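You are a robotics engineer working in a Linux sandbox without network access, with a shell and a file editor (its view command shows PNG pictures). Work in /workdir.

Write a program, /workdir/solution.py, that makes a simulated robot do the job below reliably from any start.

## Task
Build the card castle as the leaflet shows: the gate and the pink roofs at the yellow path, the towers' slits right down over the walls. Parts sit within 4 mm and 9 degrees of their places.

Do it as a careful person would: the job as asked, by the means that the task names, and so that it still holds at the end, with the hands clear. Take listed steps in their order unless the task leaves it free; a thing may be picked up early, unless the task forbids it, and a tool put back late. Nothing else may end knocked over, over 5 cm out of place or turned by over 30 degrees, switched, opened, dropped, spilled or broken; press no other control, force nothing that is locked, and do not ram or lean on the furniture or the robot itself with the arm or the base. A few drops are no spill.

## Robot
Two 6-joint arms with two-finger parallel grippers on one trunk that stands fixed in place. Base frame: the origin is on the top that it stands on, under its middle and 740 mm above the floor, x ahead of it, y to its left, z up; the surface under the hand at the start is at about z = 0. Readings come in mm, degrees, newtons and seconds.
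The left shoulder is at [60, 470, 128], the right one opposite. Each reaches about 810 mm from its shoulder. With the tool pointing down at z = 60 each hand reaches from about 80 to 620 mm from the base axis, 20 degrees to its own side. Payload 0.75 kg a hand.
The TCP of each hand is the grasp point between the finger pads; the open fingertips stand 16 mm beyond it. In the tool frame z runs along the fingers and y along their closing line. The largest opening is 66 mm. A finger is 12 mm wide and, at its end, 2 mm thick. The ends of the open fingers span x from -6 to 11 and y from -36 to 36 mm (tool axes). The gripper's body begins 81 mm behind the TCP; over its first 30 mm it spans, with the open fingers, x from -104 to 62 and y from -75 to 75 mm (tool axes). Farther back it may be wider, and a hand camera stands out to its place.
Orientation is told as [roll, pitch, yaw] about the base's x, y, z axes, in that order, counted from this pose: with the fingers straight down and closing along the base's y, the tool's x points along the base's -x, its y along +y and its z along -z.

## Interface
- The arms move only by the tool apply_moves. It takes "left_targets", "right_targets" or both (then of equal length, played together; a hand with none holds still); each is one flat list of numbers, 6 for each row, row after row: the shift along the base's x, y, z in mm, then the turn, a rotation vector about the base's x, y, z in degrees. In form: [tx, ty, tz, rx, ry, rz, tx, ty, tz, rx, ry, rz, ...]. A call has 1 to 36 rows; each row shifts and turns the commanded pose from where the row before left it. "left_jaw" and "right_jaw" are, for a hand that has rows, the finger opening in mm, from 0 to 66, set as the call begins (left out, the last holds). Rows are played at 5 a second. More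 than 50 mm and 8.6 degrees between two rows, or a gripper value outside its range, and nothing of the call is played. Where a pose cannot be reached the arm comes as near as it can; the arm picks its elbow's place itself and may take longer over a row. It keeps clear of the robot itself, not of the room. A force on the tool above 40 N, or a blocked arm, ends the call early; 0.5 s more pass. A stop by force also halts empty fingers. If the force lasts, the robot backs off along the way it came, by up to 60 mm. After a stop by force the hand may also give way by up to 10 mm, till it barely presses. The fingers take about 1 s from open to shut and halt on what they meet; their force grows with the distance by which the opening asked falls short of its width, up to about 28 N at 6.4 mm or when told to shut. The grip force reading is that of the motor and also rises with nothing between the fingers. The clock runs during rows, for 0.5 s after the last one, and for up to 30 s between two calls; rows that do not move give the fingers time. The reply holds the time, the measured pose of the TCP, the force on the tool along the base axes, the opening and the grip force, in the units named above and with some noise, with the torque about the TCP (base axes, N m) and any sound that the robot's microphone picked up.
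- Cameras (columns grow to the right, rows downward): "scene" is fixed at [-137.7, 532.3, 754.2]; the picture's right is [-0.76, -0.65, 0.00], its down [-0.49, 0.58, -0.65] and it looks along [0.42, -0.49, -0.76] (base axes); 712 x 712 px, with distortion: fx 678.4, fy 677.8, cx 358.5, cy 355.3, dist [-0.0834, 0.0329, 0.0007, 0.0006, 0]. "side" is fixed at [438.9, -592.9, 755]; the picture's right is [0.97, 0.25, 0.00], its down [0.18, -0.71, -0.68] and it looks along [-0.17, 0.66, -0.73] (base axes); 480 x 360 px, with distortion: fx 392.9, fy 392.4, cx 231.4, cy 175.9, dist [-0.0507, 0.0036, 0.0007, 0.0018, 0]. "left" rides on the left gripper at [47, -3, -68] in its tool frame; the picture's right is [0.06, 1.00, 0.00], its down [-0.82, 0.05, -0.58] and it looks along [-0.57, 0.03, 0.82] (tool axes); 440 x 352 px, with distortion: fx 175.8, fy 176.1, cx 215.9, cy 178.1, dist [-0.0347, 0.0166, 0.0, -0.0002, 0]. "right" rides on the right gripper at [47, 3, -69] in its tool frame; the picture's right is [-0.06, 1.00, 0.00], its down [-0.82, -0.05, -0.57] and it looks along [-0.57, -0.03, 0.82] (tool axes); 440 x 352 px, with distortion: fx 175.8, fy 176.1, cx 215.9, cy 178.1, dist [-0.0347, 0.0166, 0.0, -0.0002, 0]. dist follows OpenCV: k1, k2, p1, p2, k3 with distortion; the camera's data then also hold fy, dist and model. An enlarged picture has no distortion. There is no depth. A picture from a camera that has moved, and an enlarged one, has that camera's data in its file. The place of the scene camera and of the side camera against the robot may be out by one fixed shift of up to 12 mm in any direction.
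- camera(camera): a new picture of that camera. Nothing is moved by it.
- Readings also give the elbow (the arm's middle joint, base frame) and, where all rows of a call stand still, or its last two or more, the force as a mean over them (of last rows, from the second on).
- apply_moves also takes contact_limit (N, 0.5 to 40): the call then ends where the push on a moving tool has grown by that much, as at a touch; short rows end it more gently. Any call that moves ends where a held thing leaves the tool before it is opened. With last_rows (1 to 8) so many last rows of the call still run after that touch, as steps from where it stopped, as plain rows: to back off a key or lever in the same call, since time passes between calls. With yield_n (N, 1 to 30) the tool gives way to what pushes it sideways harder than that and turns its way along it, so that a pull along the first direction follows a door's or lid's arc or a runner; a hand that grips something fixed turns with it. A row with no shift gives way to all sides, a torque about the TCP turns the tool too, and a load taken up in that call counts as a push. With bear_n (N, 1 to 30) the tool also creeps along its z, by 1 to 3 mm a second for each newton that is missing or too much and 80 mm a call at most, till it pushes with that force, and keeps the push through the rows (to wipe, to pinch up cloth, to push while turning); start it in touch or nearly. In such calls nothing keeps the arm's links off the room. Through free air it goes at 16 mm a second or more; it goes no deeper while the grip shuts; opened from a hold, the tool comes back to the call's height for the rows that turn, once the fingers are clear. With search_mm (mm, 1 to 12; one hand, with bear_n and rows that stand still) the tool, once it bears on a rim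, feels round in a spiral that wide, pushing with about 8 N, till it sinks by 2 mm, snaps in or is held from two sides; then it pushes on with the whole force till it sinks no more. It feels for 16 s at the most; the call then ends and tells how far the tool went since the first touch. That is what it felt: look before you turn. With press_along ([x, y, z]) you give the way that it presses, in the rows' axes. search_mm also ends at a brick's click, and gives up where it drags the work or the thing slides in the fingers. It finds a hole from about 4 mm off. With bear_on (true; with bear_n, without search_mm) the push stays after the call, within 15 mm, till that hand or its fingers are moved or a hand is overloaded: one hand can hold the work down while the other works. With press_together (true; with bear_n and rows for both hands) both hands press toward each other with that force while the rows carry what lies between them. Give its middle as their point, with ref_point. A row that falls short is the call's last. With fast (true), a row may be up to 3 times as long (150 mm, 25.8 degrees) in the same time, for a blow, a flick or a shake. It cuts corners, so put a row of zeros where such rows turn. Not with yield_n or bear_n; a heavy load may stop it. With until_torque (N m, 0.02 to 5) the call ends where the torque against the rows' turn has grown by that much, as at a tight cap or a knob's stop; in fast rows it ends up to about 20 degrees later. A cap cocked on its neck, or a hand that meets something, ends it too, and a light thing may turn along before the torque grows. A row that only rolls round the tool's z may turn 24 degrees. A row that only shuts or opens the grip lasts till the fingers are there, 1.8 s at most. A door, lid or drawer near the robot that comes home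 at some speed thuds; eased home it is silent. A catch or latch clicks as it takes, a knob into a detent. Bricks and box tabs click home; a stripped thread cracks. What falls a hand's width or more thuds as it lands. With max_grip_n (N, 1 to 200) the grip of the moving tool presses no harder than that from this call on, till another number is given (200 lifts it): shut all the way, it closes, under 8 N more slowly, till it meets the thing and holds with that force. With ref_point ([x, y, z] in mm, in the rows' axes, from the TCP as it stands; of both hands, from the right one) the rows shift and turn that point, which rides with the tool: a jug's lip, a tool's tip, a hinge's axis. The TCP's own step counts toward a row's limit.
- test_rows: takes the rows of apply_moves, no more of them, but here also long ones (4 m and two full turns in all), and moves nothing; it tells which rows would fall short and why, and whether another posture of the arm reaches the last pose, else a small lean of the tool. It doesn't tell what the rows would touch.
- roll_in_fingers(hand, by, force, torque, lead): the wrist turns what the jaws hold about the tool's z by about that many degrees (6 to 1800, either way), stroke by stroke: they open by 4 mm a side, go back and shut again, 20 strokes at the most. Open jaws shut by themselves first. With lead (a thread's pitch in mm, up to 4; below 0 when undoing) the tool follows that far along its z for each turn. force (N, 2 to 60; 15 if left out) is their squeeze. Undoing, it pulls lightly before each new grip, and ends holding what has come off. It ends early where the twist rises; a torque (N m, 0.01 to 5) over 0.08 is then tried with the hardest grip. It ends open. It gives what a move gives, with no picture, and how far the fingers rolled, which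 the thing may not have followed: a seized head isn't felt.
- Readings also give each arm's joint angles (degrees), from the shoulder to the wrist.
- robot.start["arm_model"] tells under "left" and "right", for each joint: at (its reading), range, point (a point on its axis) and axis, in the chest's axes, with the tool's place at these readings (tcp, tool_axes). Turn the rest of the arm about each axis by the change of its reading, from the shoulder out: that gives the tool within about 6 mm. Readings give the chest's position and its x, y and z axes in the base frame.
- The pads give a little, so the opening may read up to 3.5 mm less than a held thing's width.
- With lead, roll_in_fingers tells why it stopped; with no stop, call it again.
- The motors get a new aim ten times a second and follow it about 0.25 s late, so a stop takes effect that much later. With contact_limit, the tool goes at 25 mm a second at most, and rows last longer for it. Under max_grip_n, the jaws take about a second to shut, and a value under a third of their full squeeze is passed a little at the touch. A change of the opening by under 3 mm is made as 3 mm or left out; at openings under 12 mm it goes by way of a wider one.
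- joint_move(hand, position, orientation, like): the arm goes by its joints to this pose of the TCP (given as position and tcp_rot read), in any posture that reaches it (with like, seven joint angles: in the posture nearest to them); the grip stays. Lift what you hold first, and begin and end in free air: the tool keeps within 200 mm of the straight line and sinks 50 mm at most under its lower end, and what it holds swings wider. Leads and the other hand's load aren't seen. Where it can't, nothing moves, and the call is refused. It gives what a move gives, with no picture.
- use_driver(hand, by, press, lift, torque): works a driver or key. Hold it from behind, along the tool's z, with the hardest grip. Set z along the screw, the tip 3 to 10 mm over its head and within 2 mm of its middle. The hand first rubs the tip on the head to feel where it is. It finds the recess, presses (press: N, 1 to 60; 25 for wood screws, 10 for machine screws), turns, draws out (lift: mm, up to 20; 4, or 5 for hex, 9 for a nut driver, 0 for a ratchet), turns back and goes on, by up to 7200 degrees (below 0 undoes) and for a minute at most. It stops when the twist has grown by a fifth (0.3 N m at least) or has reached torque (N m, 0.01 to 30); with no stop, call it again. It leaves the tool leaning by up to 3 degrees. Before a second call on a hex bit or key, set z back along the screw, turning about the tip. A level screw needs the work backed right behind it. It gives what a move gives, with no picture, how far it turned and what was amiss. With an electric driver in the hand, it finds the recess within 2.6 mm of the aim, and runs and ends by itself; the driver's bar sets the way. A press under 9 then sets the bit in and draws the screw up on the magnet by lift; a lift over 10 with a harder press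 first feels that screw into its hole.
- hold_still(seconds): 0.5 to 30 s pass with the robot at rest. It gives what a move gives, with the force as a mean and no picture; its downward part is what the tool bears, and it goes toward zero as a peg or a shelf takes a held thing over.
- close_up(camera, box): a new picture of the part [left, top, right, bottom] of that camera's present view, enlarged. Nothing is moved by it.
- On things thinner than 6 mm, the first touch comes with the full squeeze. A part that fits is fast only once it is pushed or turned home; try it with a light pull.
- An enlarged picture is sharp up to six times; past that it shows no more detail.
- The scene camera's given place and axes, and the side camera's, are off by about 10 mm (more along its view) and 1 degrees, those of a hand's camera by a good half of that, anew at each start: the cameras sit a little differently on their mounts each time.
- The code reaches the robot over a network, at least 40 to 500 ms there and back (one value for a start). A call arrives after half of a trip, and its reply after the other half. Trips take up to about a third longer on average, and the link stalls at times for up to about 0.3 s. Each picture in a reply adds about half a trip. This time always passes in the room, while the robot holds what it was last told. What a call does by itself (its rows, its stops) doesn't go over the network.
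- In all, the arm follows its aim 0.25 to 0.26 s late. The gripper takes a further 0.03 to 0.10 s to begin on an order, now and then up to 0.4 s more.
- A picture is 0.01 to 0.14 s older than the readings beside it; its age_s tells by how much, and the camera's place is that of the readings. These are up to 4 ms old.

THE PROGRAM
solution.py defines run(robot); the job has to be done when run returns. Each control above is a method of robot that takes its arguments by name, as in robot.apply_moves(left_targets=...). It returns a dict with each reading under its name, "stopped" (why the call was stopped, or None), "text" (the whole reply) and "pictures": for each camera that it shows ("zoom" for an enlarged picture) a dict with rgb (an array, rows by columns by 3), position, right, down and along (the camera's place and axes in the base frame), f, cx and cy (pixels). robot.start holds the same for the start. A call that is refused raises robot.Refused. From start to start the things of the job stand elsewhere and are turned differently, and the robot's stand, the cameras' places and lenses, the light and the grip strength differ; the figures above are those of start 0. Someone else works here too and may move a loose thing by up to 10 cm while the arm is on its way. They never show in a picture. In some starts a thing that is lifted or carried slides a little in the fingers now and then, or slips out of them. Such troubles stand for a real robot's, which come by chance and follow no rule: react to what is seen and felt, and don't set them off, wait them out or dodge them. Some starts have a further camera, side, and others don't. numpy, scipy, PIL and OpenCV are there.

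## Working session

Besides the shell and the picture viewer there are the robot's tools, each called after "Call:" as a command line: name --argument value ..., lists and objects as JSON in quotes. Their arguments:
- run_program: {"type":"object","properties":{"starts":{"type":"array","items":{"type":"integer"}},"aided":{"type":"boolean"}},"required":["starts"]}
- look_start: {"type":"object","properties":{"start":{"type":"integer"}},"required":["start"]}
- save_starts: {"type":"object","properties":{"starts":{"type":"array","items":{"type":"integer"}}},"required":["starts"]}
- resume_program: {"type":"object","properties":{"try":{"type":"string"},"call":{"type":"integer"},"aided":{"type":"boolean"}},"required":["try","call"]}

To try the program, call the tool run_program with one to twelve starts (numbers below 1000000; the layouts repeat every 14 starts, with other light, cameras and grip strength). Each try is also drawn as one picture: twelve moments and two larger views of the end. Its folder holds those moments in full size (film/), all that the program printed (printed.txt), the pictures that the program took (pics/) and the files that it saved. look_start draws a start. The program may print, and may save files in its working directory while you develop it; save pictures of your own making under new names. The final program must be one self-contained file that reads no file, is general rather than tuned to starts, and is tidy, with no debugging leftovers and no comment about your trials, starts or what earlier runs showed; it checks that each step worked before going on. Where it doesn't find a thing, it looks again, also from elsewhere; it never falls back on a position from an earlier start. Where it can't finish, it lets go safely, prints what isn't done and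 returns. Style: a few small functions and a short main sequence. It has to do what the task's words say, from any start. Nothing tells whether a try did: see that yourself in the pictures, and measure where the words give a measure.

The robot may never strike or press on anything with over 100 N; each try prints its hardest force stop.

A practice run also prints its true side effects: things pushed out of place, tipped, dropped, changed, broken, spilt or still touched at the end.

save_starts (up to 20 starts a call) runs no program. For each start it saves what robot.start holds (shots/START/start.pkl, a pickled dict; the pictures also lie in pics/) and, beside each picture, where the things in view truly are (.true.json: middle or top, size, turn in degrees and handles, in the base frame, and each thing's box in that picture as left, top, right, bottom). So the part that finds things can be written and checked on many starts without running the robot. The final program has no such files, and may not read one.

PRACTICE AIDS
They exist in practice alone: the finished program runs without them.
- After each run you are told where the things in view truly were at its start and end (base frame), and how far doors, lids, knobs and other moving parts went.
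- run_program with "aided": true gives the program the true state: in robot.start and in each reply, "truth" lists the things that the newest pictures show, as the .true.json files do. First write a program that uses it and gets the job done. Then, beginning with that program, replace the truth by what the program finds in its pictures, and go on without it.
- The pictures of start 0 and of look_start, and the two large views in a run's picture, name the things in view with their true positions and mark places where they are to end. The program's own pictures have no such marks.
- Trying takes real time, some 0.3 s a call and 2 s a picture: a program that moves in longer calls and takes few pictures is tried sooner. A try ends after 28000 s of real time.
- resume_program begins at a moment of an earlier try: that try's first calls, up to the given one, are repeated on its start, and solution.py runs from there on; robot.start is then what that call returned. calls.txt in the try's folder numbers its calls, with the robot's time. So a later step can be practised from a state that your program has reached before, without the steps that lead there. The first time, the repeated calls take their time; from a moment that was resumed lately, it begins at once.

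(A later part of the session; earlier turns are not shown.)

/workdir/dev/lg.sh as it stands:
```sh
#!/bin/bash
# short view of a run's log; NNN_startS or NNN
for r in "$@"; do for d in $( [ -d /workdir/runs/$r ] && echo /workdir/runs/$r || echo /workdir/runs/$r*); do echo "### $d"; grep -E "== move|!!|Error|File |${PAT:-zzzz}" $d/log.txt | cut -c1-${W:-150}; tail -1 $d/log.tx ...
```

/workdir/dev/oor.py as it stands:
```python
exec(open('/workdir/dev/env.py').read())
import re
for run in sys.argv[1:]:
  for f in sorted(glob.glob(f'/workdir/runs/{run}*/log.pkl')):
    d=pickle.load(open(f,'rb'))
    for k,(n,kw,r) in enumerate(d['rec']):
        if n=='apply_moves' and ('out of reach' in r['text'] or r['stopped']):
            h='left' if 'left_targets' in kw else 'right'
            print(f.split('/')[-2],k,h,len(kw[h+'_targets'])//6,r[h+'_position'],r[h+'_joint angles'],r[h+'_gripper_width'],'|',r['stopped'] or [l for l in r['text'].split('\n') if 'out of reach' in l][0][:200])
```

Call:
run_program --starts '[137,138,139,140,141,142,143,144,145,146,147,150]'

```text
start 137: the program ran to its end; ended at 1924 s after 918 calls; force stops 0; side effects: none; picture: runs/050_start137/film.png
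truly, at the start (base frame, mm): castle base middle [173.0, -42.0, 10.0], turned 85.0 degrees; gate wall middle [38.0, 201.0, 38.0], turned -90.0 degrees; slit tower middle [190.0, 285.0, 54.0], turned 29.0 degrees; pink tower roof middle [7.0, -256.0, 39.0], turned -172.0 degrees; castle wall middle [83.0, 202.0, 38.0], turned -90.0 degrees; slit tower middle [204.0, 160.0, 54.0], turned 110.0 degrees; pink tower roof middle [104.0, -298.0, 39.0], turned 89.0 degrees; castle wall middle [128.0, 202.0, 38.0], turned -90.0 degrees; slit tower middle [212.0, -204.0, 54.0], turned -147.0 degrees; blue tower roof middle [2.0, -330.0, 39.0], turned 5.0 degrees; castle wall middle [-7.0, 201.0, 38.0], turned -90.0 degrees; slit tower middle [168.0, -290.0, 54.0], turned -5.0 degrees; blue tower roof middle [105.0, -212.0, 39.0], turned 89.0 degrees; coin chute middle [330.0, -695.0, 46.0], turned -180.0 degrees; tower board middle [104.0, -255.0, 3.0], turned -91.0 degrees; green coin tube middle [208.0, -802.0, 35.0], turned 90.0 degrees
truly, at the end (base frame, mm): castle base middle [173.0, -42.0, 10.0], turned 85.0 degrees; gate wall middle [237.0, -49.0, 44.0], turned -95.0 degrees; slit tower middle [114.0, 28.0, 60.0], turned -95.0 degrees; pink tower roof middle [7.0, -256.0, 39.0], turned -172.0 degrees; castle wall middle [108.0, -37.0, 44.0], turned -95.0 degrees; slit tower middle [243.0, 17.0, 60.0], turned 175.0 degrees; pink tower roof middle [208.0, -271.0, 39.0], turned 39.0 degrees; castle wall middle [178.0, 22.0, 44.0], turned -5.0 degrees; slit tower middle [232.0, -113.0, 60.0], turned 86.0 degrees; blue tower roof middle [44.0, -304.0, 39.0], turned 7.0 degrees; castle wall middle [166.0, -107.0, 44.0], turned -5.0 degrees; slit tower middle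 [103.0, -102.0, 60.0], turned -4.0 degrees; blue tower roof middle [103.0, -102.0, 130.0], turned 62.0 degrees; coin chute middle [330.0, -695.0, 46.0], turned -180.0 degrees; tower board middle [104.0, -255.0, 3.0], turned -91.0 degrees; wall board middle [108.0, 202.0, 10.0], turned -90.0 degrees
Looking again: no blue roof can be taken.
Looking again: no blue roof can be taken.
Looking again: no blue roof can be taken.
Looking again: no blue roof can be taken.
Looking again: no blue roof can be taken.
Looking again: no blue roof can be taken.
Not done: 1 x blue roof, 2 x pink roof

start 138: the program ran to its end; ended at 1871 s after 993 calls; force stops 2, the hardest at 52 N; side effects: none; picture: runs/050_start138/film.png
truly, at the start (base frame, mm): castle base middle [160.0, 20.0, 10.0], turned -90.0 degrees; gate wall middle [50.0, 239.0, 38.0], turned -85.0 degrees; slit tower middle [228.0, 409.0, 22.0], turned -163.0 degrees; pink tower roof middle [44.0, -112.0, 36.0], turned 4.0 degrees; castle wall middle [95.0, 243.0, 38.0], turned -85.0 degrees; slit tower middle [227.0, 173.0, 54.0], turned 120.0 degrees; pink tower roof middle [125.0, -253.0, 39.0], turned 90.0 degrees; castle wall middle [140.0, 247.0, 38.0], turned -85.0 degrees; slit tower middle [198.0, -82.0, 34.0], turned 173.0 degrees; blue tower roof middle [4.0, -257.0, 39.0], turned -32.0 degrees; castle wall middle [6.0, 235.0, 38.0], turned -85.0 degrees; slit tower middle [251.0, -370.0, 22.0], turned 22.0 degrees; blue tower roof middle [125.0, -167.0, 39.0], turned 90.0 degrees; castle leaflet middle [432.0, 5.0, 133.0], turned -105.0 degrees; tower board middle [125.0, -210.0, 3.0], turned -90.0 degrees; wall board middle [120.0, 245.0, 10.0], turned -85.0 degrees
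truly, at the end (base frame, mm): castle base middle [160.0, 20.0, 10.0], turned -90.0 degrees; gate wall middle [95.0, 20.0, 44.0], turned -90.0 degrees; slit tower middle [95.0, -45.0, 60.0], turned 0.0 degrees; pink tower roof middle [96.0, 84.0, 130.0], turned 23.0 degrees; castle wall middle [225.0, 20.0, 44.0], turned -90.0 degrees; slit tower middle [225.0, -45.0, 60.0], turned 90.0 degrees; pink tower roof middle [95.0, -46.0, 130.0], turned 45.0 degrees; castle wall middle [161.0, 85.0, 44.0], turned 0.0 degrees; slit tower middle [225.0, 85.0, 60.0], turned -180.0 degrees; blue tower roof middle [224.0, 84.0, 130.0], turned -62.0 degrees; castle wall middle [161.0, -45.0, 44.0], turned 0.0 degrees; slit tower middle [95.0, 85.0, 60.0], turned -91.0 degrees; blue tower roof middle [225.0, -45.0, 130.0], turned 91.0 degrees; tower board middle [125.0, -210.0, 3.0], turned -90.0 degrees; wall board middle [120.0, 245.0, 10.0], turned -85.0 degrees; castle leaflet middle [432.0, 5.0, 133.0], turned -105.0 degrees
Looking again: stopped in row 8 (right hand): the held thing left the tool; the commanded pose is now the measured one.
Looking again: stopped in row 6 (right hand): the force on the tool passed its limit at 48 N (the readings are from after the stop); the commanded pose is now the measured one.
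Looking again: stopped in row 6 (right hand): the force on the tool passed its limit at 52 N (the readings are from after the stop); the commanded pose is now the measured one.
The castle is built.

start 139: the program ran to its end; ended at 1646 s after 912 calls; force stops 0; side effects: none; picture: runs/050_start139/film.png
truly, at the start (base frame, mm): castle base middle [184.0, -36.0, 10.0], turned -91.0 degrees; gate wall middle [56.0, 208.0, 38.0], turned -92.0 degrees; slit tower middle [219.0, 276.0, 54.0], turned 19.0 degrees; pink tower roof middle [22.0, -195.0, 39.0], turned -159.0 degrees; castle wall middle [101.0, 206.0, 38.0], turned -92.0 degrees; slit tower middle [360.0, 99.0, 22.0], turned 29.0 degrees; pink tower roof middle [134.0, -275.0, 39.0], turned 173.0 degrees; castle wall middle [146.0, 204.0, 38.0], turned -92.0 degrees; slit tower middle [212.0, -214.0, 54.0], turned -17.0 degrees; blue tower roof middle [3.0, -309.0, 39.0], turned -45.0 degrees; castle wall middle [11.0, 210.0, 38.0], turned -92.0 degrees; slit tower middle [255.0, -325.0, 54.0], turned 166.0 degrees; blue tower roof middle [134.0, -193.0, 39.0], turned -53.0 degrees; coin chute middle [330.0, -695.0, 46.0], turned 180.0 degrees; tower board middle [135.0, -256.0, 3.0], turned -88.0 degrees
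truly, at the end (base frame, mm): castle base middle [184.0, -35.0, 10.0], turned -91.0 degrees; gate wall middle [119.0, -34.0, 44.0], turned -91.0 degrees; slit tower middle [251.0, 28.0, 60.0], turned 179.0 degrees; pink tower roof middle [122.0, 30.0, 130.0], turned -155.0 degrees; castle wall middle [185.0, 29.0, 44.0], turned -1.0 degrees; slit tower middle [121.0, 31.0, 60.0], turned -92.0 degrees; pink tower roof middle [119.0, -99.0, 130.0], turned 125.0 degrees; castle wall middle [250.0, -37.0, 44.0], turned -91.0 degrees; slit tower middle [248.0, -102.0, 60.0], turned 89.0 degrees; blue tower roof middle [248.0, -101.0, 130.0], turned -62.0 degrees; castle wall middle [183.0, -101.0, 44.0], turned -1.0 degrees; slit tower middle [118.0, -99.0, 60.0], turned 0.0 degrees; blue tower roof middle [251.0, 27.0, 130.0], turned -50.0 degrees; castle leaflet middle [509.0, -66.0, 133.0], turned -84.0 degrees; tower board middle [135.0, -256.0, 3.0], turned -88.0 degrees; wall board middle [126.0, 205.0, 10.0], turned -92.0 degrees
Looking again: the tower sits badly in the fingers.
The castle is built.

start 140: the program ran to its end; ended at 1140 s after 786 calls; force stops 0; side effects: none; picture: runs/050_start140/film.png
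truly, at the start (base frame, mm): castle base middle [216.0, -49.0, 10.0], turned -91.0 degrees; gate wall middle [305.0, -262.0, 38.0], turned 91.0 degrees; slit tower middle [126.0, -329.0, 54.0], turned -120.0 degrees; pink tower roof middle [331.0, 156.0, 39.0], turned -110.0 degrees; castle wall middle [260.0, -262.0, 38.0], turned 91.0 degrees; slit tower middle [158.0, -217.0, 54.0], turned 116.0 degrees; pink tower roof middle [207.0, 243.0, 39.0], turned -67.0 degrees; castle wall middle [215.0, -263.0, 38.0], turned 91.0 degrees; slit tower middle [10.0, 195.0, 22.0], turned -78.0 degrees; blue tower roof middle [352.0, 271.0, 39.0], turned -75.0 degrees; castle wall middle [350.0, -261.0, 38.0], turned 91.0 degrees; slit tower middle [107.0, 293.0, 54.0], turned 130.0 degrees; blue tower roof middle [202.0, 112.0, 36.0], turned -134.0 degrees; wall board middle [235.0, -263.0, 10.0], turned 91.0 degrees; tower board middle [219.0, 214.0, 3.0], turned 92.0 degrees
truly, at the end (base frame, mm): castle base middle [216.0, -49.0, 10.0], turned -91.0 degrees; gate wall middle [151.0, -49.0, 44.0], turned 90.0 degrees; slit tower middle [280.0, -114.0, 60.0], turned 89.0 degrees; pink tower roof middle [150.0, -114.0, 130.0], turned -87.0 degrees; castle wall middle [216.0, 16.0, 44.0], turned -1.0 degrees; slit tower middle [151.0, -113.0, 60.0], turned -2.0 degrees; pink tower roof middle [152.0, 17.0, 130.0], turned -104.0 degrees; castle wall middle [281.0, -49.0, 44.0], turned 90.0 degrees; slit tower middle [152.0, 17.0, 60.0], turned -91.0 degrees; blue tower roof middle [282.0, 16.0, 130.0], turned -149.0 degrees; castle wall middle [216.0, -114.0, 44.0], turned 0.0 degrees; slit tower middle [281.0, 15.0, 60.0], turned 179.0 degrees; blue tower roof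 middle [280.0, -114.0, 130.0], turned -133.0 degrees; wall board middle [235.0, -263.0, 10.0], turned 91.0 degrees; tower board middle [219.0, 214.0, 3.0], turned 92.0 degrees
Looking again: the tower has slipped.
The castle is built.

start 141: the program ran to its end; ended at 1063 s after 722 calls; force stops 0; side effects: none; picture: runs/050_start141/film.png
truly, at the start (base frame, mm): castle base middle [210.0, -4.0, 10.0], turned -92.0 degrees; gate wall middle [55.0, 200.0, 38.0], turned -90.0 degrees; slit tower middle [239.0, 270.0, 54.0], turned -45.0 degrees; pink tower roof middle [44.0, -201.0, 39.0], turned 79.0 degrees; castle wall middle [100.0, 200.0, 38.0], turned -90.0 degrees; slit tower middle [257.0, 141.0, 54.0], turned 93.0 degrees; pink tower roof middle [153.0, -305.0, 39.0], turned -18.0 degrees; castle wall middle [145.0, 200.0, 38.0], turned -90.0 degrees; slit tower middle [309.0, -152.0, 22.0], turned 158.0 degrees; blue tower roof middle [28.0, -286.0, 39.0], turned 79.0 degrees; castle wall middle [10.0, 200.0, 38.0], turned -90.0 degrees; slit tower middle [307.0, -313.0, 44.0], turned -93.0 degrees; blue tower roof middle [133.0, -218.0, 39.0], turned 79.0 degrees; castle leaflet middle [443.0, -105.0, 133.0], turned -94.0 degrees; wall board middle [125.0, 200.0, 10.0], turned -90.0 degrees; coin chute middle [330.0, -695.0, 46.0], turned 180.0 degrees
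truly, at the end (base frame, mm): castle base middle [210.0, -4.0, 10.0], turned -92.0 degrees; gate wall middle [145.0, -1.0, 44.0], turned -92.0 degrees; slit tower middle [277.0, 59.0, 60.0], turned 176.0 degrees; pink tower roof middle [148.0, 62.0, 130.0], turned 67.0 degrees; castle wall middle [212.0, 61.0, 44.0], turned -1.0 degrees; slit tower middle [273.0, -71.0, 60.0], turned 88.0 degrees; pink tower roof middle [144.0, -67.0, 130.0], turned -46.0 degrees; castle wall middle [275.0, -5.0, 44.0], turned -91.0 degrees; slit tower middle [147.0, 63.0, 60.0], turned -91.0 degrees; blue tower roof middle [277.0, 59.0, 130.0], turned 14.0 degrees; castle wall middle [208.0, -69.0, 44.0], turned -2.0 degrees; slit tower middle [144.0, -67.0, 60.0], turned -2.0 degrees; blue tower roof middle [274.0, -71.0, 130.0], turned 98.0 degrees; castle leaflet middle [443.0, -105.0, 133.0], turned -94.0 degrees; tower board middle [125.0, -260.0, 3.0], turned -101.0 degrees; wall board middle [125.0, 200.0, 10.0], turned -90.0 degrees
The castle is built.

start 142: the program ran to its end; ended at 2099 s after 1047 calls; force stops 0; side effects: none; picture: runs/050_start142/film.png
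truly, at the start (base frame, mm): castle base middle [160.0, -30.0, 10.0], turned -90.0 degrees; gate wall middle [40.0, 216.0, 38.0], turned -95.0 degrees; slit tower middle [211.0, 283.0, 54.0], turned -130.0 degrees; pink tower roof middle [7.0, -214.0, 39.0], turned 101.0 degrees; castle wall middle [85.0, 212.0, 38.0], turned -95.0 degrees; slit tower middle [138.0, 78.0, 33.0], turned -8.0 degrees; pink tower roof middle [135.0, -324.0, 39.0], turned 130.0 degrees; castle wall middle [130.0, 208.0, 38.0], turned -95.0 degrees; slit tower middle [211.0, -174.0, 54.0], turned -111.0 degrees; blue tower roof middle [25.0, -323.0, 39.0], turned 20.0 degrees; castle wall middle [-5.0, 220.0, 38.0], turned -95.0 degrees; slit tower middle [318.0, -292.0, 22.0], turned -86.0 degrees; blue tower roof middle [129.0, -187.0, 39.0], turned -76.0 degrees; coin chute middle [330.0, -695.0, 46.0], turned -180.0 degrees; tower board middle [110.0, -258.0, 3.0], turned -89.0 degrees; castle leaflet middle [438.0, -56.0, 133.0], turned -83.0 degrees
truly, at the end (base frame, mm): castle base middle [160.0, -30.0, 10.0], turned -90.0 degrees; gate wall middle [95.0, -30.0, 44.0], turned 90.0 degrees; slit tower middle [95.0, 35.0, 60.0], turned -90.0 degrees; pink tower roof middle [95.0, 35.0, 130.0], turned 101.0 degrees; castle wall middle [161.0, 35.0, 44.0], turned 0.0 degrees; slit tower middle [225.0, 35.0, 60.0], turned 178.0 degrees; pink tower roof middle [96.0, -95.0, 130.0], turned 102.0 degrees; castle wall middle [225.0, -30.0, 44.0], turned -89.0 degrees; slit tower middle [225.0, -95.0, 60.0], turned 88.0 degrees; blue tower roof middle [225.0, 35.0, 130.0], turned -49.0 degrees; castle wall middle [159.0, -95.0, 44.0], turned 0.0 degrees; slit tower middle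 [95.0, -95.0, 60.0], turned 1.0 degrees; blue tower roof middle [225.0, -95.0, 130.0], turned -17.0 degrees; castle leaflet middle [438.0, -56.0, 133.0], turned -83.0 degrees; tower board middle [110.0, -257.0, 3.0], turned -89.0 degrees; wall board middle [110.0, 210.0, 10.0], turned -95.0 degrees
Looking again: stopped in row 15 (left hand): the held thing left the tool; the commanded pose is now the measured one.
Looking again: out of reach.
Looking again: stopped in row 24 (right hand): the held thing left the tool; the commanded pose is now the measured one.
Looking again: stopped in row 4 (right hand): the held thing left the tool; the commanded pose is now the measured one.
The castle is built.

start 143: the program ran to its end; ended at 976 s after 707 calls; force stops 0; side effects: none; picture: runs/050_start143/film.png
truly, at the start (base frame, mm): castle base middle [201.0, -26.0, 10.0], turned -92.0 degrees; gate wall middle [44.0, 218.0, 38.0], turned -93.0 degrees; slit tower middle [201.0, 281.0, 54.0], turned -106.0 degrees; pink tower roof middle [36.0, -179.0, 39.0], turned -73.0 degrees; castle wall middle [89.0, 216.0, 38.0], turned -93.0 degrees; slit tower middle [209.0, 144.0, 54.0], turned 170.0 degrees; pink tower roof middle [142.0, -301.0, 39.0], turned 83.0 degrees; castle wall middle [134.0, 214.0, 38.0], turned -93.0 degrees; slit tower middle [248.0, -195.0, 54.0], turned 52.0 degrees; blue tower roof middle [26.0, -288.0, 39.0], turned -60.0 degrees; castle wall middle [-1.0, 220.0, 38.0], turned -93.0 degrees; slit tower middle [273.0, -325.0, 54.0], turned 22.0 degrees; blue tower roof middle [152.0, -215.0, 39.0], turned 83.0 degrees; coin chute middle [330.0, -695.0, 46.0], turned -180.0 degrees; tower board middle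 [147.0, -258.0, 3.0], turned -97.0 degrees; castle leaflet middle [443.0, -65.0, 133.0], turned -90.0 degrees
truly, at the end (base frame, mm): castle base middle [201.0, -26.0, 10.0], turned -92.0 degrees; gate wall middle [136.0, -23.0, 44.0], turned -92.0 degrees; slit tower middle [138.0, 41.0, 60.0], turned -92.0 degrees; pink tower roof middle [139.0, 41.0, 130.0], turned -68.0 degrees; castle wall middle [204.0, 39.0, 44.0], turned -2.0 degrees; slit tower middle [268.0, 36.0, 60.0], turned 178.0 degrees; pink tower roof middle [135.0, -89.0, 130.0], turned 77.0 degrees; castle wall middle [266.0, -29.0, 44.0], turned -92.0 degrees; slit tower middle [264.0, -93.0, 60.0], turned 88.0 degrees; blue tower roof middle [268.0, 36.0, 130.0], turned -128.0 degrees; castle wall middle [200.0, -91.0, 44.0], turned -2.0 degrees; slit tower middle [134.0, -89.0, 60.0], turned -2.0 degrees; blue tower roof middle [263.0, -93.0, 130.0], turned 55.0 degrees; castle leaflet middle [443.0, -65.0, 133.0], turned -90.0 degrees; tower board middle [147.0, -258.0, 3.0], turned -97.0 degrees; wall board middle [114.0, 215.0, 10.0], turned -93.0 degrees
The castle is built.

start 144: the program ran to its end; ended at 1474 s after 859 calls; force stops 0; side effects: none; picture: runs/050_start144/film.png
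truly, at the start (base frame, mm): castle base middle [182.0, 39.0, 10.0], turned -89.0 degrees; gate wall middle [35.0, 258.0, 38.0], turned -94.0 degrees; slit tower middle [160.0, 359.0, 50.0], turned -141.0 degrees; pink tower roof middle [3.0, -152.0, 39.0], turned -32.0 degrees; castle wall middle [80.0, 255.0, 38.0], turned -94.0 degrees; slit tower middle [232.0, 218.0, 54.0], turned 59.0 degrees; pink tower roof middle [117.0, -260.0, 39.0], turned 84.0 degrees; castle wall middle [125.0, 252.0, 38.0], turned -94.0 degrees; slit tower middle [244.0, -189.0, 54.0], turned -57.0 degrees; blue tower roof middle [2.0, -288.0, 39.0], turned -18.0 degrees; castle wall middle [-10.0, 262.0, 38.0], turned -94.0 degrees; slit tower middle [186.0, -257.0, 54.0], turned -103.0 degrees; blue tower roof middle [125.0, -120.0, 36.0], turned -176.0 degrees; castle leaflet middle [498.0, -4.0, 133.0], turned -81.0 degrees; coin chute middle [330.0, -645.0, 46.0], turned 180.0 degrees; tower board middle [122.0, -217.0, 3.0], turned -96.0 degrees
truly, at the end (base frame, mm): castle base middle [182.0, 39.0, 10.0], turned -89.0 degrees; gate wall middle [117.0, 39.0, 44.0], turned -89.0 degrees; slit tower middle [116.0, 103.0, 60.0], turned -89.0 degrees; pink tower roof middle [117.0, 102.0, 130.0], turned -41.0 degrees; castle wall middle [181.0, 104.0, 44.0], turned 1.0 degrees; slit tower middle [246.0, 105.0, 60.0], turned -180.0 degrees; pink tower roof middle [119.0, -27.0, 130.0], turned 43.0 degrees; castle wall middle [247.0, 41.0, 44.0], turned -89.0 degrees; slit tower middle [118.0, -27.0, 60.0], turned 1.0 degrees; blue tower roof middle [249.0, -24.0, 130.0], turned -57.0 degrees; castle wall middle [183.0, -26.0, 44.0], turned 1.0 degrees; slit tower middle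 [248.0, -25.0, 60.0], turned 92.0 degrees; blue tower roof middle [246.0, 104.0, 130.0], turned -165.0 degrees; tower board middle [122.0, -216.0, 3.0], turned -96.0 degrees; wall board middle [105.0, 253.0, 10.0], turned -94.0 degrees; castle leaflet middle [498.0, -4.0, 133.0], turned -81.0 degrees
Looking again: the blue roof didn't stay where it was put.
Looking again: the blue roof didn't stay where it was put.
The castle is built.

start 145: the program ran to its end; ended at 1123 s after 756 calls; force stops 0; side effects: none; picture: runs/050_start145/film.png
truly, at the start (base frame, mm): castle base middle [166.0, 21.0, 10.0], turned -87.0 degrees; gate wall middle [54.0, 255.0, 38.0], turned -85.0 degrees; slit tower middle [189.0, 336.0, 54.0], turned 81.0 degrees; pink tower roof middle [13.0, -168.0, 39.0], turned 106.0 degrees; castle wall middle [99.0, 259.0, 38.0], turned -85.0 degrees; slit tower middle [195.0, 246.0, 54.0], turned 18.0 degrees; pink tower roof middle [136.0, -308.0, 36.0], turned 5.0 degrees; castle wall middle [144.0, 263.0, 38.0], turned -85.0 degrees; slit tower middle [320.0, -85.0, 22.0], turned 100.0 degrees; blue tower roof middle [-8.0, -290.0, 39.0], turned 96.0 degrees; castle wall middle [10.0, 251.0, 38.0], turned -85.0 degrees; slit tower middle [217.0, -368.0, 22.0], turned 3.0 degrees; blue tower roof middle [125.0, -167.0, 39.0], turned 90.0 degrees; coin chute middle [330.0, -645.0, 46.0], turned 180.0 degrees; green coin tube middle [208.0, -752.0, 35.0], turned 90.0 degrees; tower board middle [125.0, -210.0, 3.0], turned -90.0 degrees
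truly, at the end (base frame, mm): castle base middle [166.0, 21.0, 10.0], turned -87.0 degrees; gate wall middle [101.0, 17.0, 44.0], turned -87.0 degrees; slit tower middle [228.0, 89.0, 60.0], turned -177.0 degrees; pink tower roof middle [98.0, 82.0, 130.0], turned 104.0 degrees; castle wall middle [231.0, 25.0, 44.0], turned -87.0 degrees; slit tower middle [235.0, -40.0, 60.0], turned 93.0 degrees; pink tower roof middle [106.0, -47.0, 130.0], turned -96.0 degrees; castle wall middle [163.0, 86.0, 44.0], turned 3.0 degrees; slit tower middle [105.0, -47.0, 60.0], turned 3.0 degrees; blue tower roof middle [228.0, 89.0, 130.0], turned 21.0 degrees; castle wall middle [170.0, -44.0, 44.0], turned 3.0 degrees; slit tower middle [98.0, 82.0, 60.0], turned -87.0 degrees; blue tower roof middle [235.0, -40.0, 130.0], turned 85.0 degrees; castle leaflet middle [470.0, -91.0, 133.0], turned -85.0 degrees; wall board middle [124.0, 261.0, 10.0], turned -85.0 degrees; tower board middle [125.0, -210.0, 3.0], turned -90.0 degrees
The castle is built.

start 146: the program ran to its end; ended at 1317 s after 797 calls; force stops 0; side effects: none; picture: runs/050_start146/film.png
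truly, at the start (base frame, mm): castle base middle [166.0, 26.0, 10.0], turned -90.0 degrees; gate wall middle [74.0, 264.0, 38.0], turned -90.0 degrees; slit tower middle [217.0, 312.0, 54.0], turned 156.0 degrees; pink tower roof middle [20.0, -148.0, 39.0], turned -84.0 degrees; castle wall middle [119.0, 264.0, 38.0], turned -90.0 degrees; slit tower middle [209.0, 192.0, 54.0], turned -135.0 degrees; pink tower roof middle [140.0, -248.0, 39.0], turned 82.0 degrees; castle wall middle [164.0, 264.0, 38.0], turned -90.0 degrees; slit tower middle [258.0, -146.0, 54.0], turned 157.0 degrees; blue tower roof middle [16.0, -285.0, 36.0], turned 112.0 degrees; castle wall middle [29.0, 265.0, 38.0], turned -90.0 degrees; slit tower middle [256.0, -259.0, 54.0], turned -142.0 degrees; blue tower roof middle [153.0, -163.0, 39.0], turned 82.0 degrees; castle leaflet middle [455.0, 47.0, 133.0], turned -78.0 degrees; coin chute middle [330.0, -645.0, 46.0], turned 180.0 degrees; tower board middle [147.0, -205.0, 3.0], turned -98.0 degrees
truly, at the end (base frame, mm): castle base middle [166.0, 25.0, 10.0], turned -90.0 degrees; gate wall middle [101.0, 26.0, 44.0], turned -91.0 degrees; slit tower middle [232.0, 89.0, 60.0], turned 179.0 degrees; pink tower roof middle [102.0, 90.0, 130.0], turned -88.0 degrees; castle wall middle [166.0, 90.0, 44.0], turned -1.0 degrees; slit tower middle [102.0, 90.0, 60.0], turned -91.0 degrees; pink tower roof middle [101.0, -40.0, 130.0], turned 91.0 degrees; castle wall middle [231.0, 24.0, 44.0], turned -91.0 degrees; slit tower middle [231.0, -40.0, 60.0], turned 90.0 degrees; blue tower roof middle [232.0, 89.0, 130.0], turned 19.0 degrees; castle wall middle [165.0, -39.0, 44.0], turned 0.0 degrees; slit tower middle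 [101.0, -40.0, 60.0], turned 0.0 degrees; blue tower roof middle [232.0, -40.0, 130.0], turned 77.0 degrees; castle leaflet middle [455.0, 47.0, 133.0], turned -78.0 degrees; wall board middle [144.0, 264.0, 10.0], turned -90.0 degrees; tower board middle [147.0, -205.0, 3.0], turned -98.0 degrees
The castle is built.

start 147: the program ran to its end; ended at 1084 s after 745 calls; force stops 0; side effects: none; picture: runs/050_start147/film.png
truly, at the start (base frame, mm): castle base middle [192.0, 28.0, 10.0], turned 79.0 degrees; gate wall middle [245.0, -200.0, 38.0], turned 90.0 degrees; slit tower middle [101.0, -330.0, 48.0], turned 141.0 degrees; pink tower roof middle [299.0, 231.0, 39.0], turned -49.0 degrees; castle wall middle [200.0, -200.0, 38.0], turned 90.0 degrees; slit tower middle [37.0, -135.0, 54.0], turned -165.0 degrees; pink tower roof middle [178.0, 326.0, 39.0], turned 26.0 degrees; castle wall middle [155.0, -200.0, 38.0], turned 90.0 degrees; slit tower middle [43.0, 233.0, 54.0], turned -164.0 degrees; blue tower roof middle [284.0, 319.0, 39.0], turned 40.0 degrees; castle wall middle [290.0, -200.0, 38.0], turned 90.0 degrees; slit tower middle [-42.0, 274.0, 22.0], turned -97.0 degrees; blue tower roof middle [171.0, 227.0, 39.0], turned -92.0 degrees; tower board middle [173.0, 270.0, 3.0], turned 88.0 degrees; wall board middle [175.0, -200.0, 10.0], turned 90.0 degrees
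truly, at the end (base frame, mm): castle base middle [192.0, 28.0, 10.0], turned 79.0 degrees; gate wall middle [256.0, 16.0, 44.0], turned 79.0 degrees; slit tower middle [244.0, -48.0, 60.0], turned 80.0 degrees; pink tower roof middle [244.0, -48.0, 130.0], turned 82.0 degrees; castle wall middle [128.0, 40.0, 44.0], turned 79.0 degrees; slit tower middle [268.0, 80.0, 60.0], turned 168.0 degrees; pink tower roof middle [269.0, 79.0, 130.0], turned 23.0 degrees; castle wall middle [205.0, 92.0, 44.0], turned -11.0 degrees; slit tower middle [141.0, 104.0, 60.0], turned -100.0 degrees; blue tower roof middle [116.0, -22.0, 130.0], turned -9.0 degrees; castle wall middle [180.0, -36.0, 44.0], turned -11.0 degrees; slit tower middle [116.0, -23.0, 60.0], turned -11.0 degrees; blue tower roof middle [141.0, 105.0, 130.0], turned -74.0 degrees; tower board middle [173.0, 270.0, 3.0], turned 88.0 degrees; wall board middle [175.0, -200.0, 10.0], turned 90.0 degrees
The castle is built.

start 150: the program ran to its end; ended at 1244 s after 786 calls; force stops 0; side effects: none; picture: runs/050_start150/film.png
truly, at the start (base frame, mm): castle base middle [184.0, -7.0, 10.0], turned -92.0 degrees; gate wall middle [87.0, 215.0, 38.0], turned -94.0 degrees; slit tower middle [236.0, 273.0, 54.0], turned 144.0 degrees; pink tower roof middle [0.0, -174.0, 36.0], turned -9.0 degrees; castle wall middle [132.0, 211.0, 38.0], turned -94.0 degrees; slit tower middle [217.0, 152.0, 54.0], turned -13.0 degrees; pink tower roof middle [145.0, -345.0, 39.0], turned -26.0 degrees; castle wall middle [177.0, 208.0, 38.0], turned -94.0 degrees; slit tower middle [224.0, -122.0, 31.0], turned 7.0 degrees; blue tower roof middle [14.0, -282.0, 39.0], turned 0.0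 degrees; castle wall middle [42.0, 218.0, 38.0], turned -94.0 degrees; slit tower middle [225.0, -305.0, 54.0], turned -118.0 degrees; blue tower roof middle [148.0, -222.0, 39.0], turned 85.0 degrees; castle leaflet middle [461.0, -93.0, 133.0], turned -96.0 degrees; wall board middle [157.0, 210.0, 10.0], turned -94.0 degrees; tower board middle [144.0, -264.0, 3.0], turned -95.0 degrees
truly, at the end (base frame, mm): castle base middle [184.0, -7.0, 10.0], turned -92.0 degrees; gate wall middle [119.0, -6.0, 44.0], turned -92.0 degrees; slit tower middle [121.0, 59.0, 60.0], turned -91.0 degrees; pink tower roof middle [121.0, 59.0, 130.0], turned -37.0 degrees; castle wall middle [186.0, 58.0, 44.0], turned -1.0 degrees; slit tower middle [117.0, -70.0, 60.0], turned -2.0 degrees; pink tower roof middle [117.0, -70.0, 130.0], turned -56.0 degrees; castle wall middle [249.0, -9.0, 44.0], turned -92.0 degrees; slit tower middle [250.0, 56.0, 60.0], turned 178.0 degrees; blue tower roof middle [250.0, 56.0, 130.0], turned -63.0 degrees; castle wall middle [183.0, -72.0, 44.0], turned -2.0 degrees; slit tower middle [247.0, -73.0, 60.0], turned 89.0 degrees; blue tower roof middle [247.0, -74.0, 130.0], turned 81.0 degrees; castle leaflet middle [461.0, -93.0, 133.0], turned -96.0 degrees; tower board middle [144.0, -264.0, 3.0], turned -95.0 degrees; wall board middle [157.0, 210.0, 10.0], turned -94.0 degrees
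The castle is built.
```

```bash
cd /workdir; PAT='barred|costs|study' W=150 dev/lg.sh 050_start137 | tail -42
```

```text
  459 == move wall [129. 204.  38.] 1 [178.  22.  13.] left 1.18 -20.0 159
  506 costs [(([ 84., 203.]), [(2.1), (3.9)]), (([ -7., 203.]), [(3.0), (4.6)])]
  508 == move wall [ 84. 203.  38.] 2 [107. -36.  13.] left 2.07 -35.0 198
  551 costs [(([ -7., 203.]), [(4.0)])]
  552 == move wall [ -7. 203.  39.] 3 [ 166. -107.   14.] left 4.0 -45.0 238
  604 costs [(([ 164., -290.]), [(0.0), (1.2), (3.0), (0.7)]), (([205., 159.]), [(0.6), (0.0), (2.9), (7.1)]), (([ 210., -205.]), [(0.1), (0.0), (1.6)
  606 == move tower [205. 159.  54.] 5 [243.  16.  13.] left 0.01 -20.0 280
  700 costs [(([ 164., -290.]), [(0.0), (3.0), (0.7)]), (([ 210., -205.]), [(0.1), (1.6), (2.0)]), (([192., 285.]), [(0.6), (1.6), (2.3)])]
  702 == move tower [ 210. -205.   55.] 4 [ 231. -113.   14.] right 0.06 -20.0 341
  894 costs [(([ 164., -290.]), [(3.1), (0.8)]), (([192., 285.]), [(1.7), (2.4)])]
  896 == move tower [ 164. -290.   55.] 7 [  99. -104.   12.] right 0.77 -35.0 400
  975 costs [(([192., 285.]), [(1.7)])]
  976 == move tower [192. 285.  54.] 6 [111.  25.  10.] left 1.74 -25.0 459
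 1064 costs [(([ 102., -211.]), [(1.6), (0.7)]), (([  -2., -328.]), [30, 30])]
 1065 == move blue roof [ 102. -211.   40.] 11 [ 101. -101.  101.] right 0.74 -35.0 518
 1106 costs [(([  -2., -328.]), [30])]
 1109 == move blue roof [  -2. -328.   39.] None [  22. -322.    8.] right 10.71 -50.0 556
 1130 study blue roof [  21. -322.   40.] [-1.1  -0.7  -0.41  0.36  0.78  4.18] 0.81 #404 #405 #406
 1131 costs [(([  21., -322.]), [30])]
 1133 == move blue roof [  21. -322.   40.] None [  46. -322.    9.] right 8.22 -45.0 579
 1153 study blue roof [  34. -325.   40.] [-12.05  -2.62  -1.3    0.07  -0.     0.91] 0.8 #409 #410 #411
 1154 costs [(([  34., -325.]), [30])]
 1156 == move blue roof [  34. -325.   40.] None [  40. -301.    9.] right 10.45 -40.0 601
 1182 study blue roof [  40. -302.   40.] [-1.   -1.32 -1.43  0.42  0.07 -3.14] 0.74 #414 #415 #416
 1182 costs [(([  40., -302.]), [30])]
 1247 == move pink roof [ 100. -298.   40.] None [ 204. -270.    6.] right 0.06 -20.0 623
 1284 study pink roof [ 204. -270.   42.] [ 0.71 -0.79  3.12 -0.66 -0.42  8.5 ] 0.8 #421 #422 #423
 1285 costs [(([  40., -302.]), [30])]
 1327 barred [([  13., -259.,   28.])]
 1328 costs [(([  40., -302.]), [30])]
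 1394 !! TROUBLE no blue roof can be taken 655 
 1440 costs [(([  40., -302.]), [30])]
 1483 !! TROUBLE no blue roof can be taken 706 
 1526 costs [(([  40., -302.]), [30])]
 1553 !! TROUBLE no blue roof can be taken 758 
 1605 costs [(([  40., -302.]), [30])]
 1626 !! TROUBLE no blue roof can be taken 810 
 1671 costs [(([  40., -302.]), [30])]
 1692 !! TROUBLE no blue roof can be taken 862 
 1737 costs [(([  40., -302.]), [30])]
 1757 !! TROUBLE no blue roof can be taken 914 
 1757 !! TROUBLE no blue roof can be taken 914 
```

```bash
cd /workdir; PAT='barred|study' W=150 dev/lg.sh 050_start138 | tail -32 | head -26; python3 dev/oor.py 050_start138 050_start142
```

```text
### /workdir/runs/050_start138
  368 study tower [224. 173.  54.] [-0.43  0.42 -0.02 -0.08  0.15  0.41] 0.91 #0 #1 #2
  382 study tower [194. -82.  34.] [  0.03  -0.57  -0.21 -11.02 -86.24 -22.41] 0.87 #6 #7 #8
  394 study tower [227. 407.  23.] [ 0.22 -0.62 -2.1   0.82  0.17 -0.07] 0.92 #9 #10 #11
  421 study tower [ 245. -370.   24.] [ -0.05   0.93   1.12  33.44 -83.08   0.44] 0.87 #12 #13 #14
  541 == move tower [194. -82.  34.] None [354. 408.   0.] left 1.14 -25.0 126
  610 study tower [355. 410.  47.] [ 1.18  1.87 -0.24  0.14 -0.09  0.15] 0.95 #21 #22 #23
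  612 == move gate [ 48. 239.  41.] 0 [91. 20. 12.] left 1.79 -40.0 163
  677 == move wall [ 93. 243.  39.] 2 [220.  18.  12.] left 0.09 -25.0 203
  722 == move wall [137. 246.  38.] 3 [155.  83.  13.] left 1.5 -35.0 243
  763 == move wall [  3. 236.  42.] 1 [154. -46.  12.] left 5.29 -40.0 283
  826 == move tower [355. 410.  47.] 7 [220.  83.  12.] left 0.01 -20.0 327
  937 == move tower [224. 173.  54.] 6 [220. -47.  12.] left 0.21 -30.0 387
 1036 == move tower [ 245. -370.   24.] 5 [ 90. -46.  13.] right 2.49 -45.0 449
 1068 !! TROUBLE stopped in row 8 (right hand): the held thing left the tool; the commanded pose is now the measured one 463 
 1199 study tower [ 282. -428.   24.] [ 1.49  0.34  0.16  0.42  0.02 -0.41] 0.87 #267 #268 #269
 1208 == move tower [ 282. -428.   24.] 4 [92. 85. 12.] right 6.84 -40.0 524
 1212 !! TROUBLE stopped in row 6 (right hand): the force on the tool passed its limit at 48 N (the readings are from after the stop); the commanded p
 1284 study tower [ 282. -428.   24.] [ 0.46  0.26  0.76  0.51 -0.37 -0.69] 0.88 #286 #287 #288
 1292 == move tower [ 282. -428.   24.] 4 [93. 85. 14.] right 10.42 -40.0 588
 1295 !! TROUBLE stopped in row 6 (right hand): the force on the tool passed its limit at 52 N (the readings are from after the stop); the commanded p
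 1362 study tower [ 282. -428.   24.] [ 0.18  0.19  0.83  0.38 -0.46 -0.56] 0.88 #305 #306 #307
 1374 == move tower [ 282. -428.   24.] 4 [92. 85. 12.] right 13.53 -60.0 652
 1465 barred [([227., 413.,  34.])]
 1483 == move tower [227. 407.  23.] None [288. 318.   0.] left 17.14 -75.0 719
 1518 study tower [289. 319.  48.] [0.61 0.68 0.88 0.02 0.51 0.88] 0.9 #378 #379 #380
050_start138 462 right 36 [267.1, -399.2, 158.9] [-9.9, -11.3, 0.0, 126.0, 31.9, 93.0, 34.0] 23.2 | stopped in row 8 (right hand): the held thing left the tool; the commanded pose is now the measured one
050_start138 526 right 6 [280.0, -471.6, 49.7] [-31.5, 6.6, 0.0, 134.7, 35.9, 76.2, 50.0] 62.9 | stopped in row 6 (right hand): the force on the tool passed its limit at 48 N (the readings are from after the stop); the commanded pose is now the measured one
050_start138 590 right 6 [279.5, -471.7, 48.6] [-31.7, 6.7, 0.0, 134.9, 36.0, 76.0, 50.7] 62.9 | stopped in row 6 (right hand): the force on the tool passed its limit at 52 N (the readings are from after the stop); the commanded pose is now the measured one
050_start142 168 left 15 [103.2, -31.2, 117.7] [69.1, 39.6, 0.0, 63.4, 44.0, 94.1, -108.7] 15.7 | stopped in row 15 (left hand): the held thing left the tool; the commanded pose is now the measured one
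050_start142 712 right 6 [40.1, -326.0, 81.8] [75.2, 6.8, 0.0, 132.4, 16.4, 95.5, -160.7] 66.1 | right hand out of reach, approached as far as the arm can: row 1 (row 1: the arm would meet the robot's body; short by 7.0 mm and 0.0 degrees)
050_start142 788 right 27 [70.7, -296.7, 64.5] [57.4, 10.7, 0.0, 131.9, 24.9, 90.3, -155.4] 13.3 | stopped in row 24 (right hand): the held thing left the tool; the commanded pose is now the measured one
050_start142 864 right 28 [40.7, -315.7, 68.8] [69.2, -21.1, 0.0, 148.3, 22.9, 69.7, -128.5] 15.9 | stopped in row 4 (right hand): the held thing left the tool; the commanded pose is now the measured one
```

```bash
cd /workdir; awk '/== move blue/{p=1} p' runs/050_start142/log.txt | grep -E "== move|!!|gripped|barred|refit blue|study" | cut -c1-140 | head -50
```

```text
 1499 == move blue roof [ 134. -185.   41.] 10 [232. -91. 102.] right 0.07 -25.0 668
 1501 refit blue roof [-0.28  1.49 -0.15  3.26 -1.1  -0.17] 0.84 [129] #393
 1502 refit blue roof [ 0.4   0.38 -0.   -0.14 -0.61 -0.12] 0.83 [116] #394
 1505 gripped 50.5 6.2 [-0.85 -0.17  0.91  0.2  -0.02  0.37]
 1507 refit blue roof [ 0.07  0.98 -0.48 -0.05  0.07 -0.26] 0.93 [105] #395
 1510 refit blue roof [-0.   -0.04 -0.09 -0.09 -0.17 -0.32] 0.91 [102] #396
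 1512 refit blue roof [-0.05  0.02  0.05  0.    0.04 -0.11] 0.93 [104] #399
 1513 refit blue roof [ 0.02 -0.03 -0.02 -0.05 -0.06 -0.14] 0.93 [104] #401
 1515 refit blue roof [-0.01  0.02 -0.    0.04  0.01 -0.08] 0.94 [105] #403
 1517 refit blue roof [-0.02 -0.    0.02 -0.01  0.06 -0.08] 0.94 [105] #405
 1519 refit blue roof [-0.1   0.02  0.02  0.03  0.14 -0.09] 0.93 [104] #407
 1521 refit blue roof [-0.05  0.    0.01  0.02  0.09 -0.18] 0.92 [103] #409
 1523 refit blue roof [-0.07  0.    0.01  0.02  0.11 -0.15] 0.91 [102] #411
 1527 refit blue roof [  2.12   1.56  -0.55  -0.39  -1.46 -99.8 ] 0.77 [196] #415 #416
 1530 barred [([  34., -317.,   31.])]
 1532 == move blue roof [  30. -321.   39.] 11 [231.  39. 100.] right 11.47 -55.0 710
 1534 refit blue roof [ 0.6  -0.82 -0.13 -1.71  0.48 -0.35] 0.89 [64] #433
 1535 !! TROUBLE out of reach 714 
 1540 refit blue roof [-0.87 -1.01  0.14  0.51 -0.43  0.04] 0.57 [143] #437 #438
 1592 study blue roof [  30. -322.   40.] [-0.6  -0.05  0.36  1.76 -0.44  1.76] 0.88 #455 #456 #457
 1594 barred [([  35., -320.,   65.])]
 1597 == move blue roof [  30. -322.   40.] None [  69. -283.    9.] right 7.83 -55.0 778
 1598 refit blue roof [ 0.19  0.25 -0.28 -0.48  0.64 -0.01] 1.0 [40] #458
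 1600 refit blue roof [ 0.25  0.38 -0.07  0.61 -1.03 -0.05] 0.85 [96] #459
 1603 gripped 29.3 6.9 [-0.63 -0.46  0.59 -0.25  0.07 -0.01]
 1606 !! TROUBLE stopped in row 24 (right hand): the held thing left the tool; the commanded pose is now the measured one 789 
 1612 refit blue roof [-0.11 -0.15  0.04  0.16 -0.03  0.02] 0.48 [126] #463 #464
 1657 study blue roof [  31. -314.   40.] [ 0.42  6.69  0.32 -0.22  0.53  5.1 ] 0.86 #481 #482 #483
 1658 barred [([  36., -312.,   32.])]
 1660 == move blue roof [  31. -314.   40.] None [  70. -276.    9.] right 8.6 -25.0 853
 1663 refit blue roof [0.63 0.52 0.53 0.26 0.03 0.43] 0.82 [104] #484
 1664 refit blue roof [-0.37  0.08 -0.34 -0.1   0.71  0.21] 0.86 [126] #485
 1668 gripped 25.2 6.0 [ 0.54 -0.19 -1.55 -0.14 -0.3   0.09]
 1669 !! TROUBLE stopped in row 4 (right hand): the held thing left the tool; the commanded pose is now the measured one 865 
 1675 refit blue roof [ 0.2   0.15 -0.12 -0.15  0.11 -0.01] 0.54 [142] #489 #490
 1715 study blue roof [  31. -307.   40.] [-0.54  6.56 -0.2  -0.18 -0.66 -1.03] 0.84 #507 #508 #509
 1717 == move blue roof [  31. -307.   40.] 11 [229.  39.  98.] right 11.38 35.0 926
 1720 refit blue roof [ 0.51  1.29  0.47  0.41 -0.24  0.07] 0.98 [94] #510
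 1721 refit blue roof [ 0.21  0.48  0.53 -0.41  0.43  0.08] 1.0 [96] #511
 1724 gripped 50.5 5.9 [ 0.34 -0.14  0.59  0.1   0.05 -0.17]
 1727 refit blue roof [-0.61  0.1  -0.87 -0.18 -0.41 -0.03] 0.93 [74] #512
 1731 refit blue roof [ 0.5  -0.38 -0.19 -0.75 -0.21 -0.23] 1.0 [81] #513
 1740 refit blue roof [ 0.07  0.02  0.06  0.09 -0.09 -0.03] 1.0 [81] #518
 1742 refit blue roof [ 0.05 -0.04  0.08  0.   -0.02 -0.06] 1.0 [81] #521
 1744 refit blue roof [ 0.02 -0.03  0.02 -0.04 -0.01 -0.07] 1.0 [80] #523
 1745 refit blue roof [ 0.02  0.02  0.    0.03 -0.02 -0.05] 1.0 [80] #525
 1747 refit blue roof [-0.08 -0.1  -0.1  -0.15  0.05 -0.11] 1.0 [81] #527
 1750 refit blue roof [-0.06 -0.09 -0.12 -0.15  0.03 -0.15] 1.0 [81] #529
 1752 refit blue roof [-0.09 -0.12 -0.13 -0.19  0.05 -0.04] 1.0 [80] #531
 1753 refit blue roof [-0.09 -0.11 -0.12 -0.15  0.04 -0.07] 1.0 [81] #533
```

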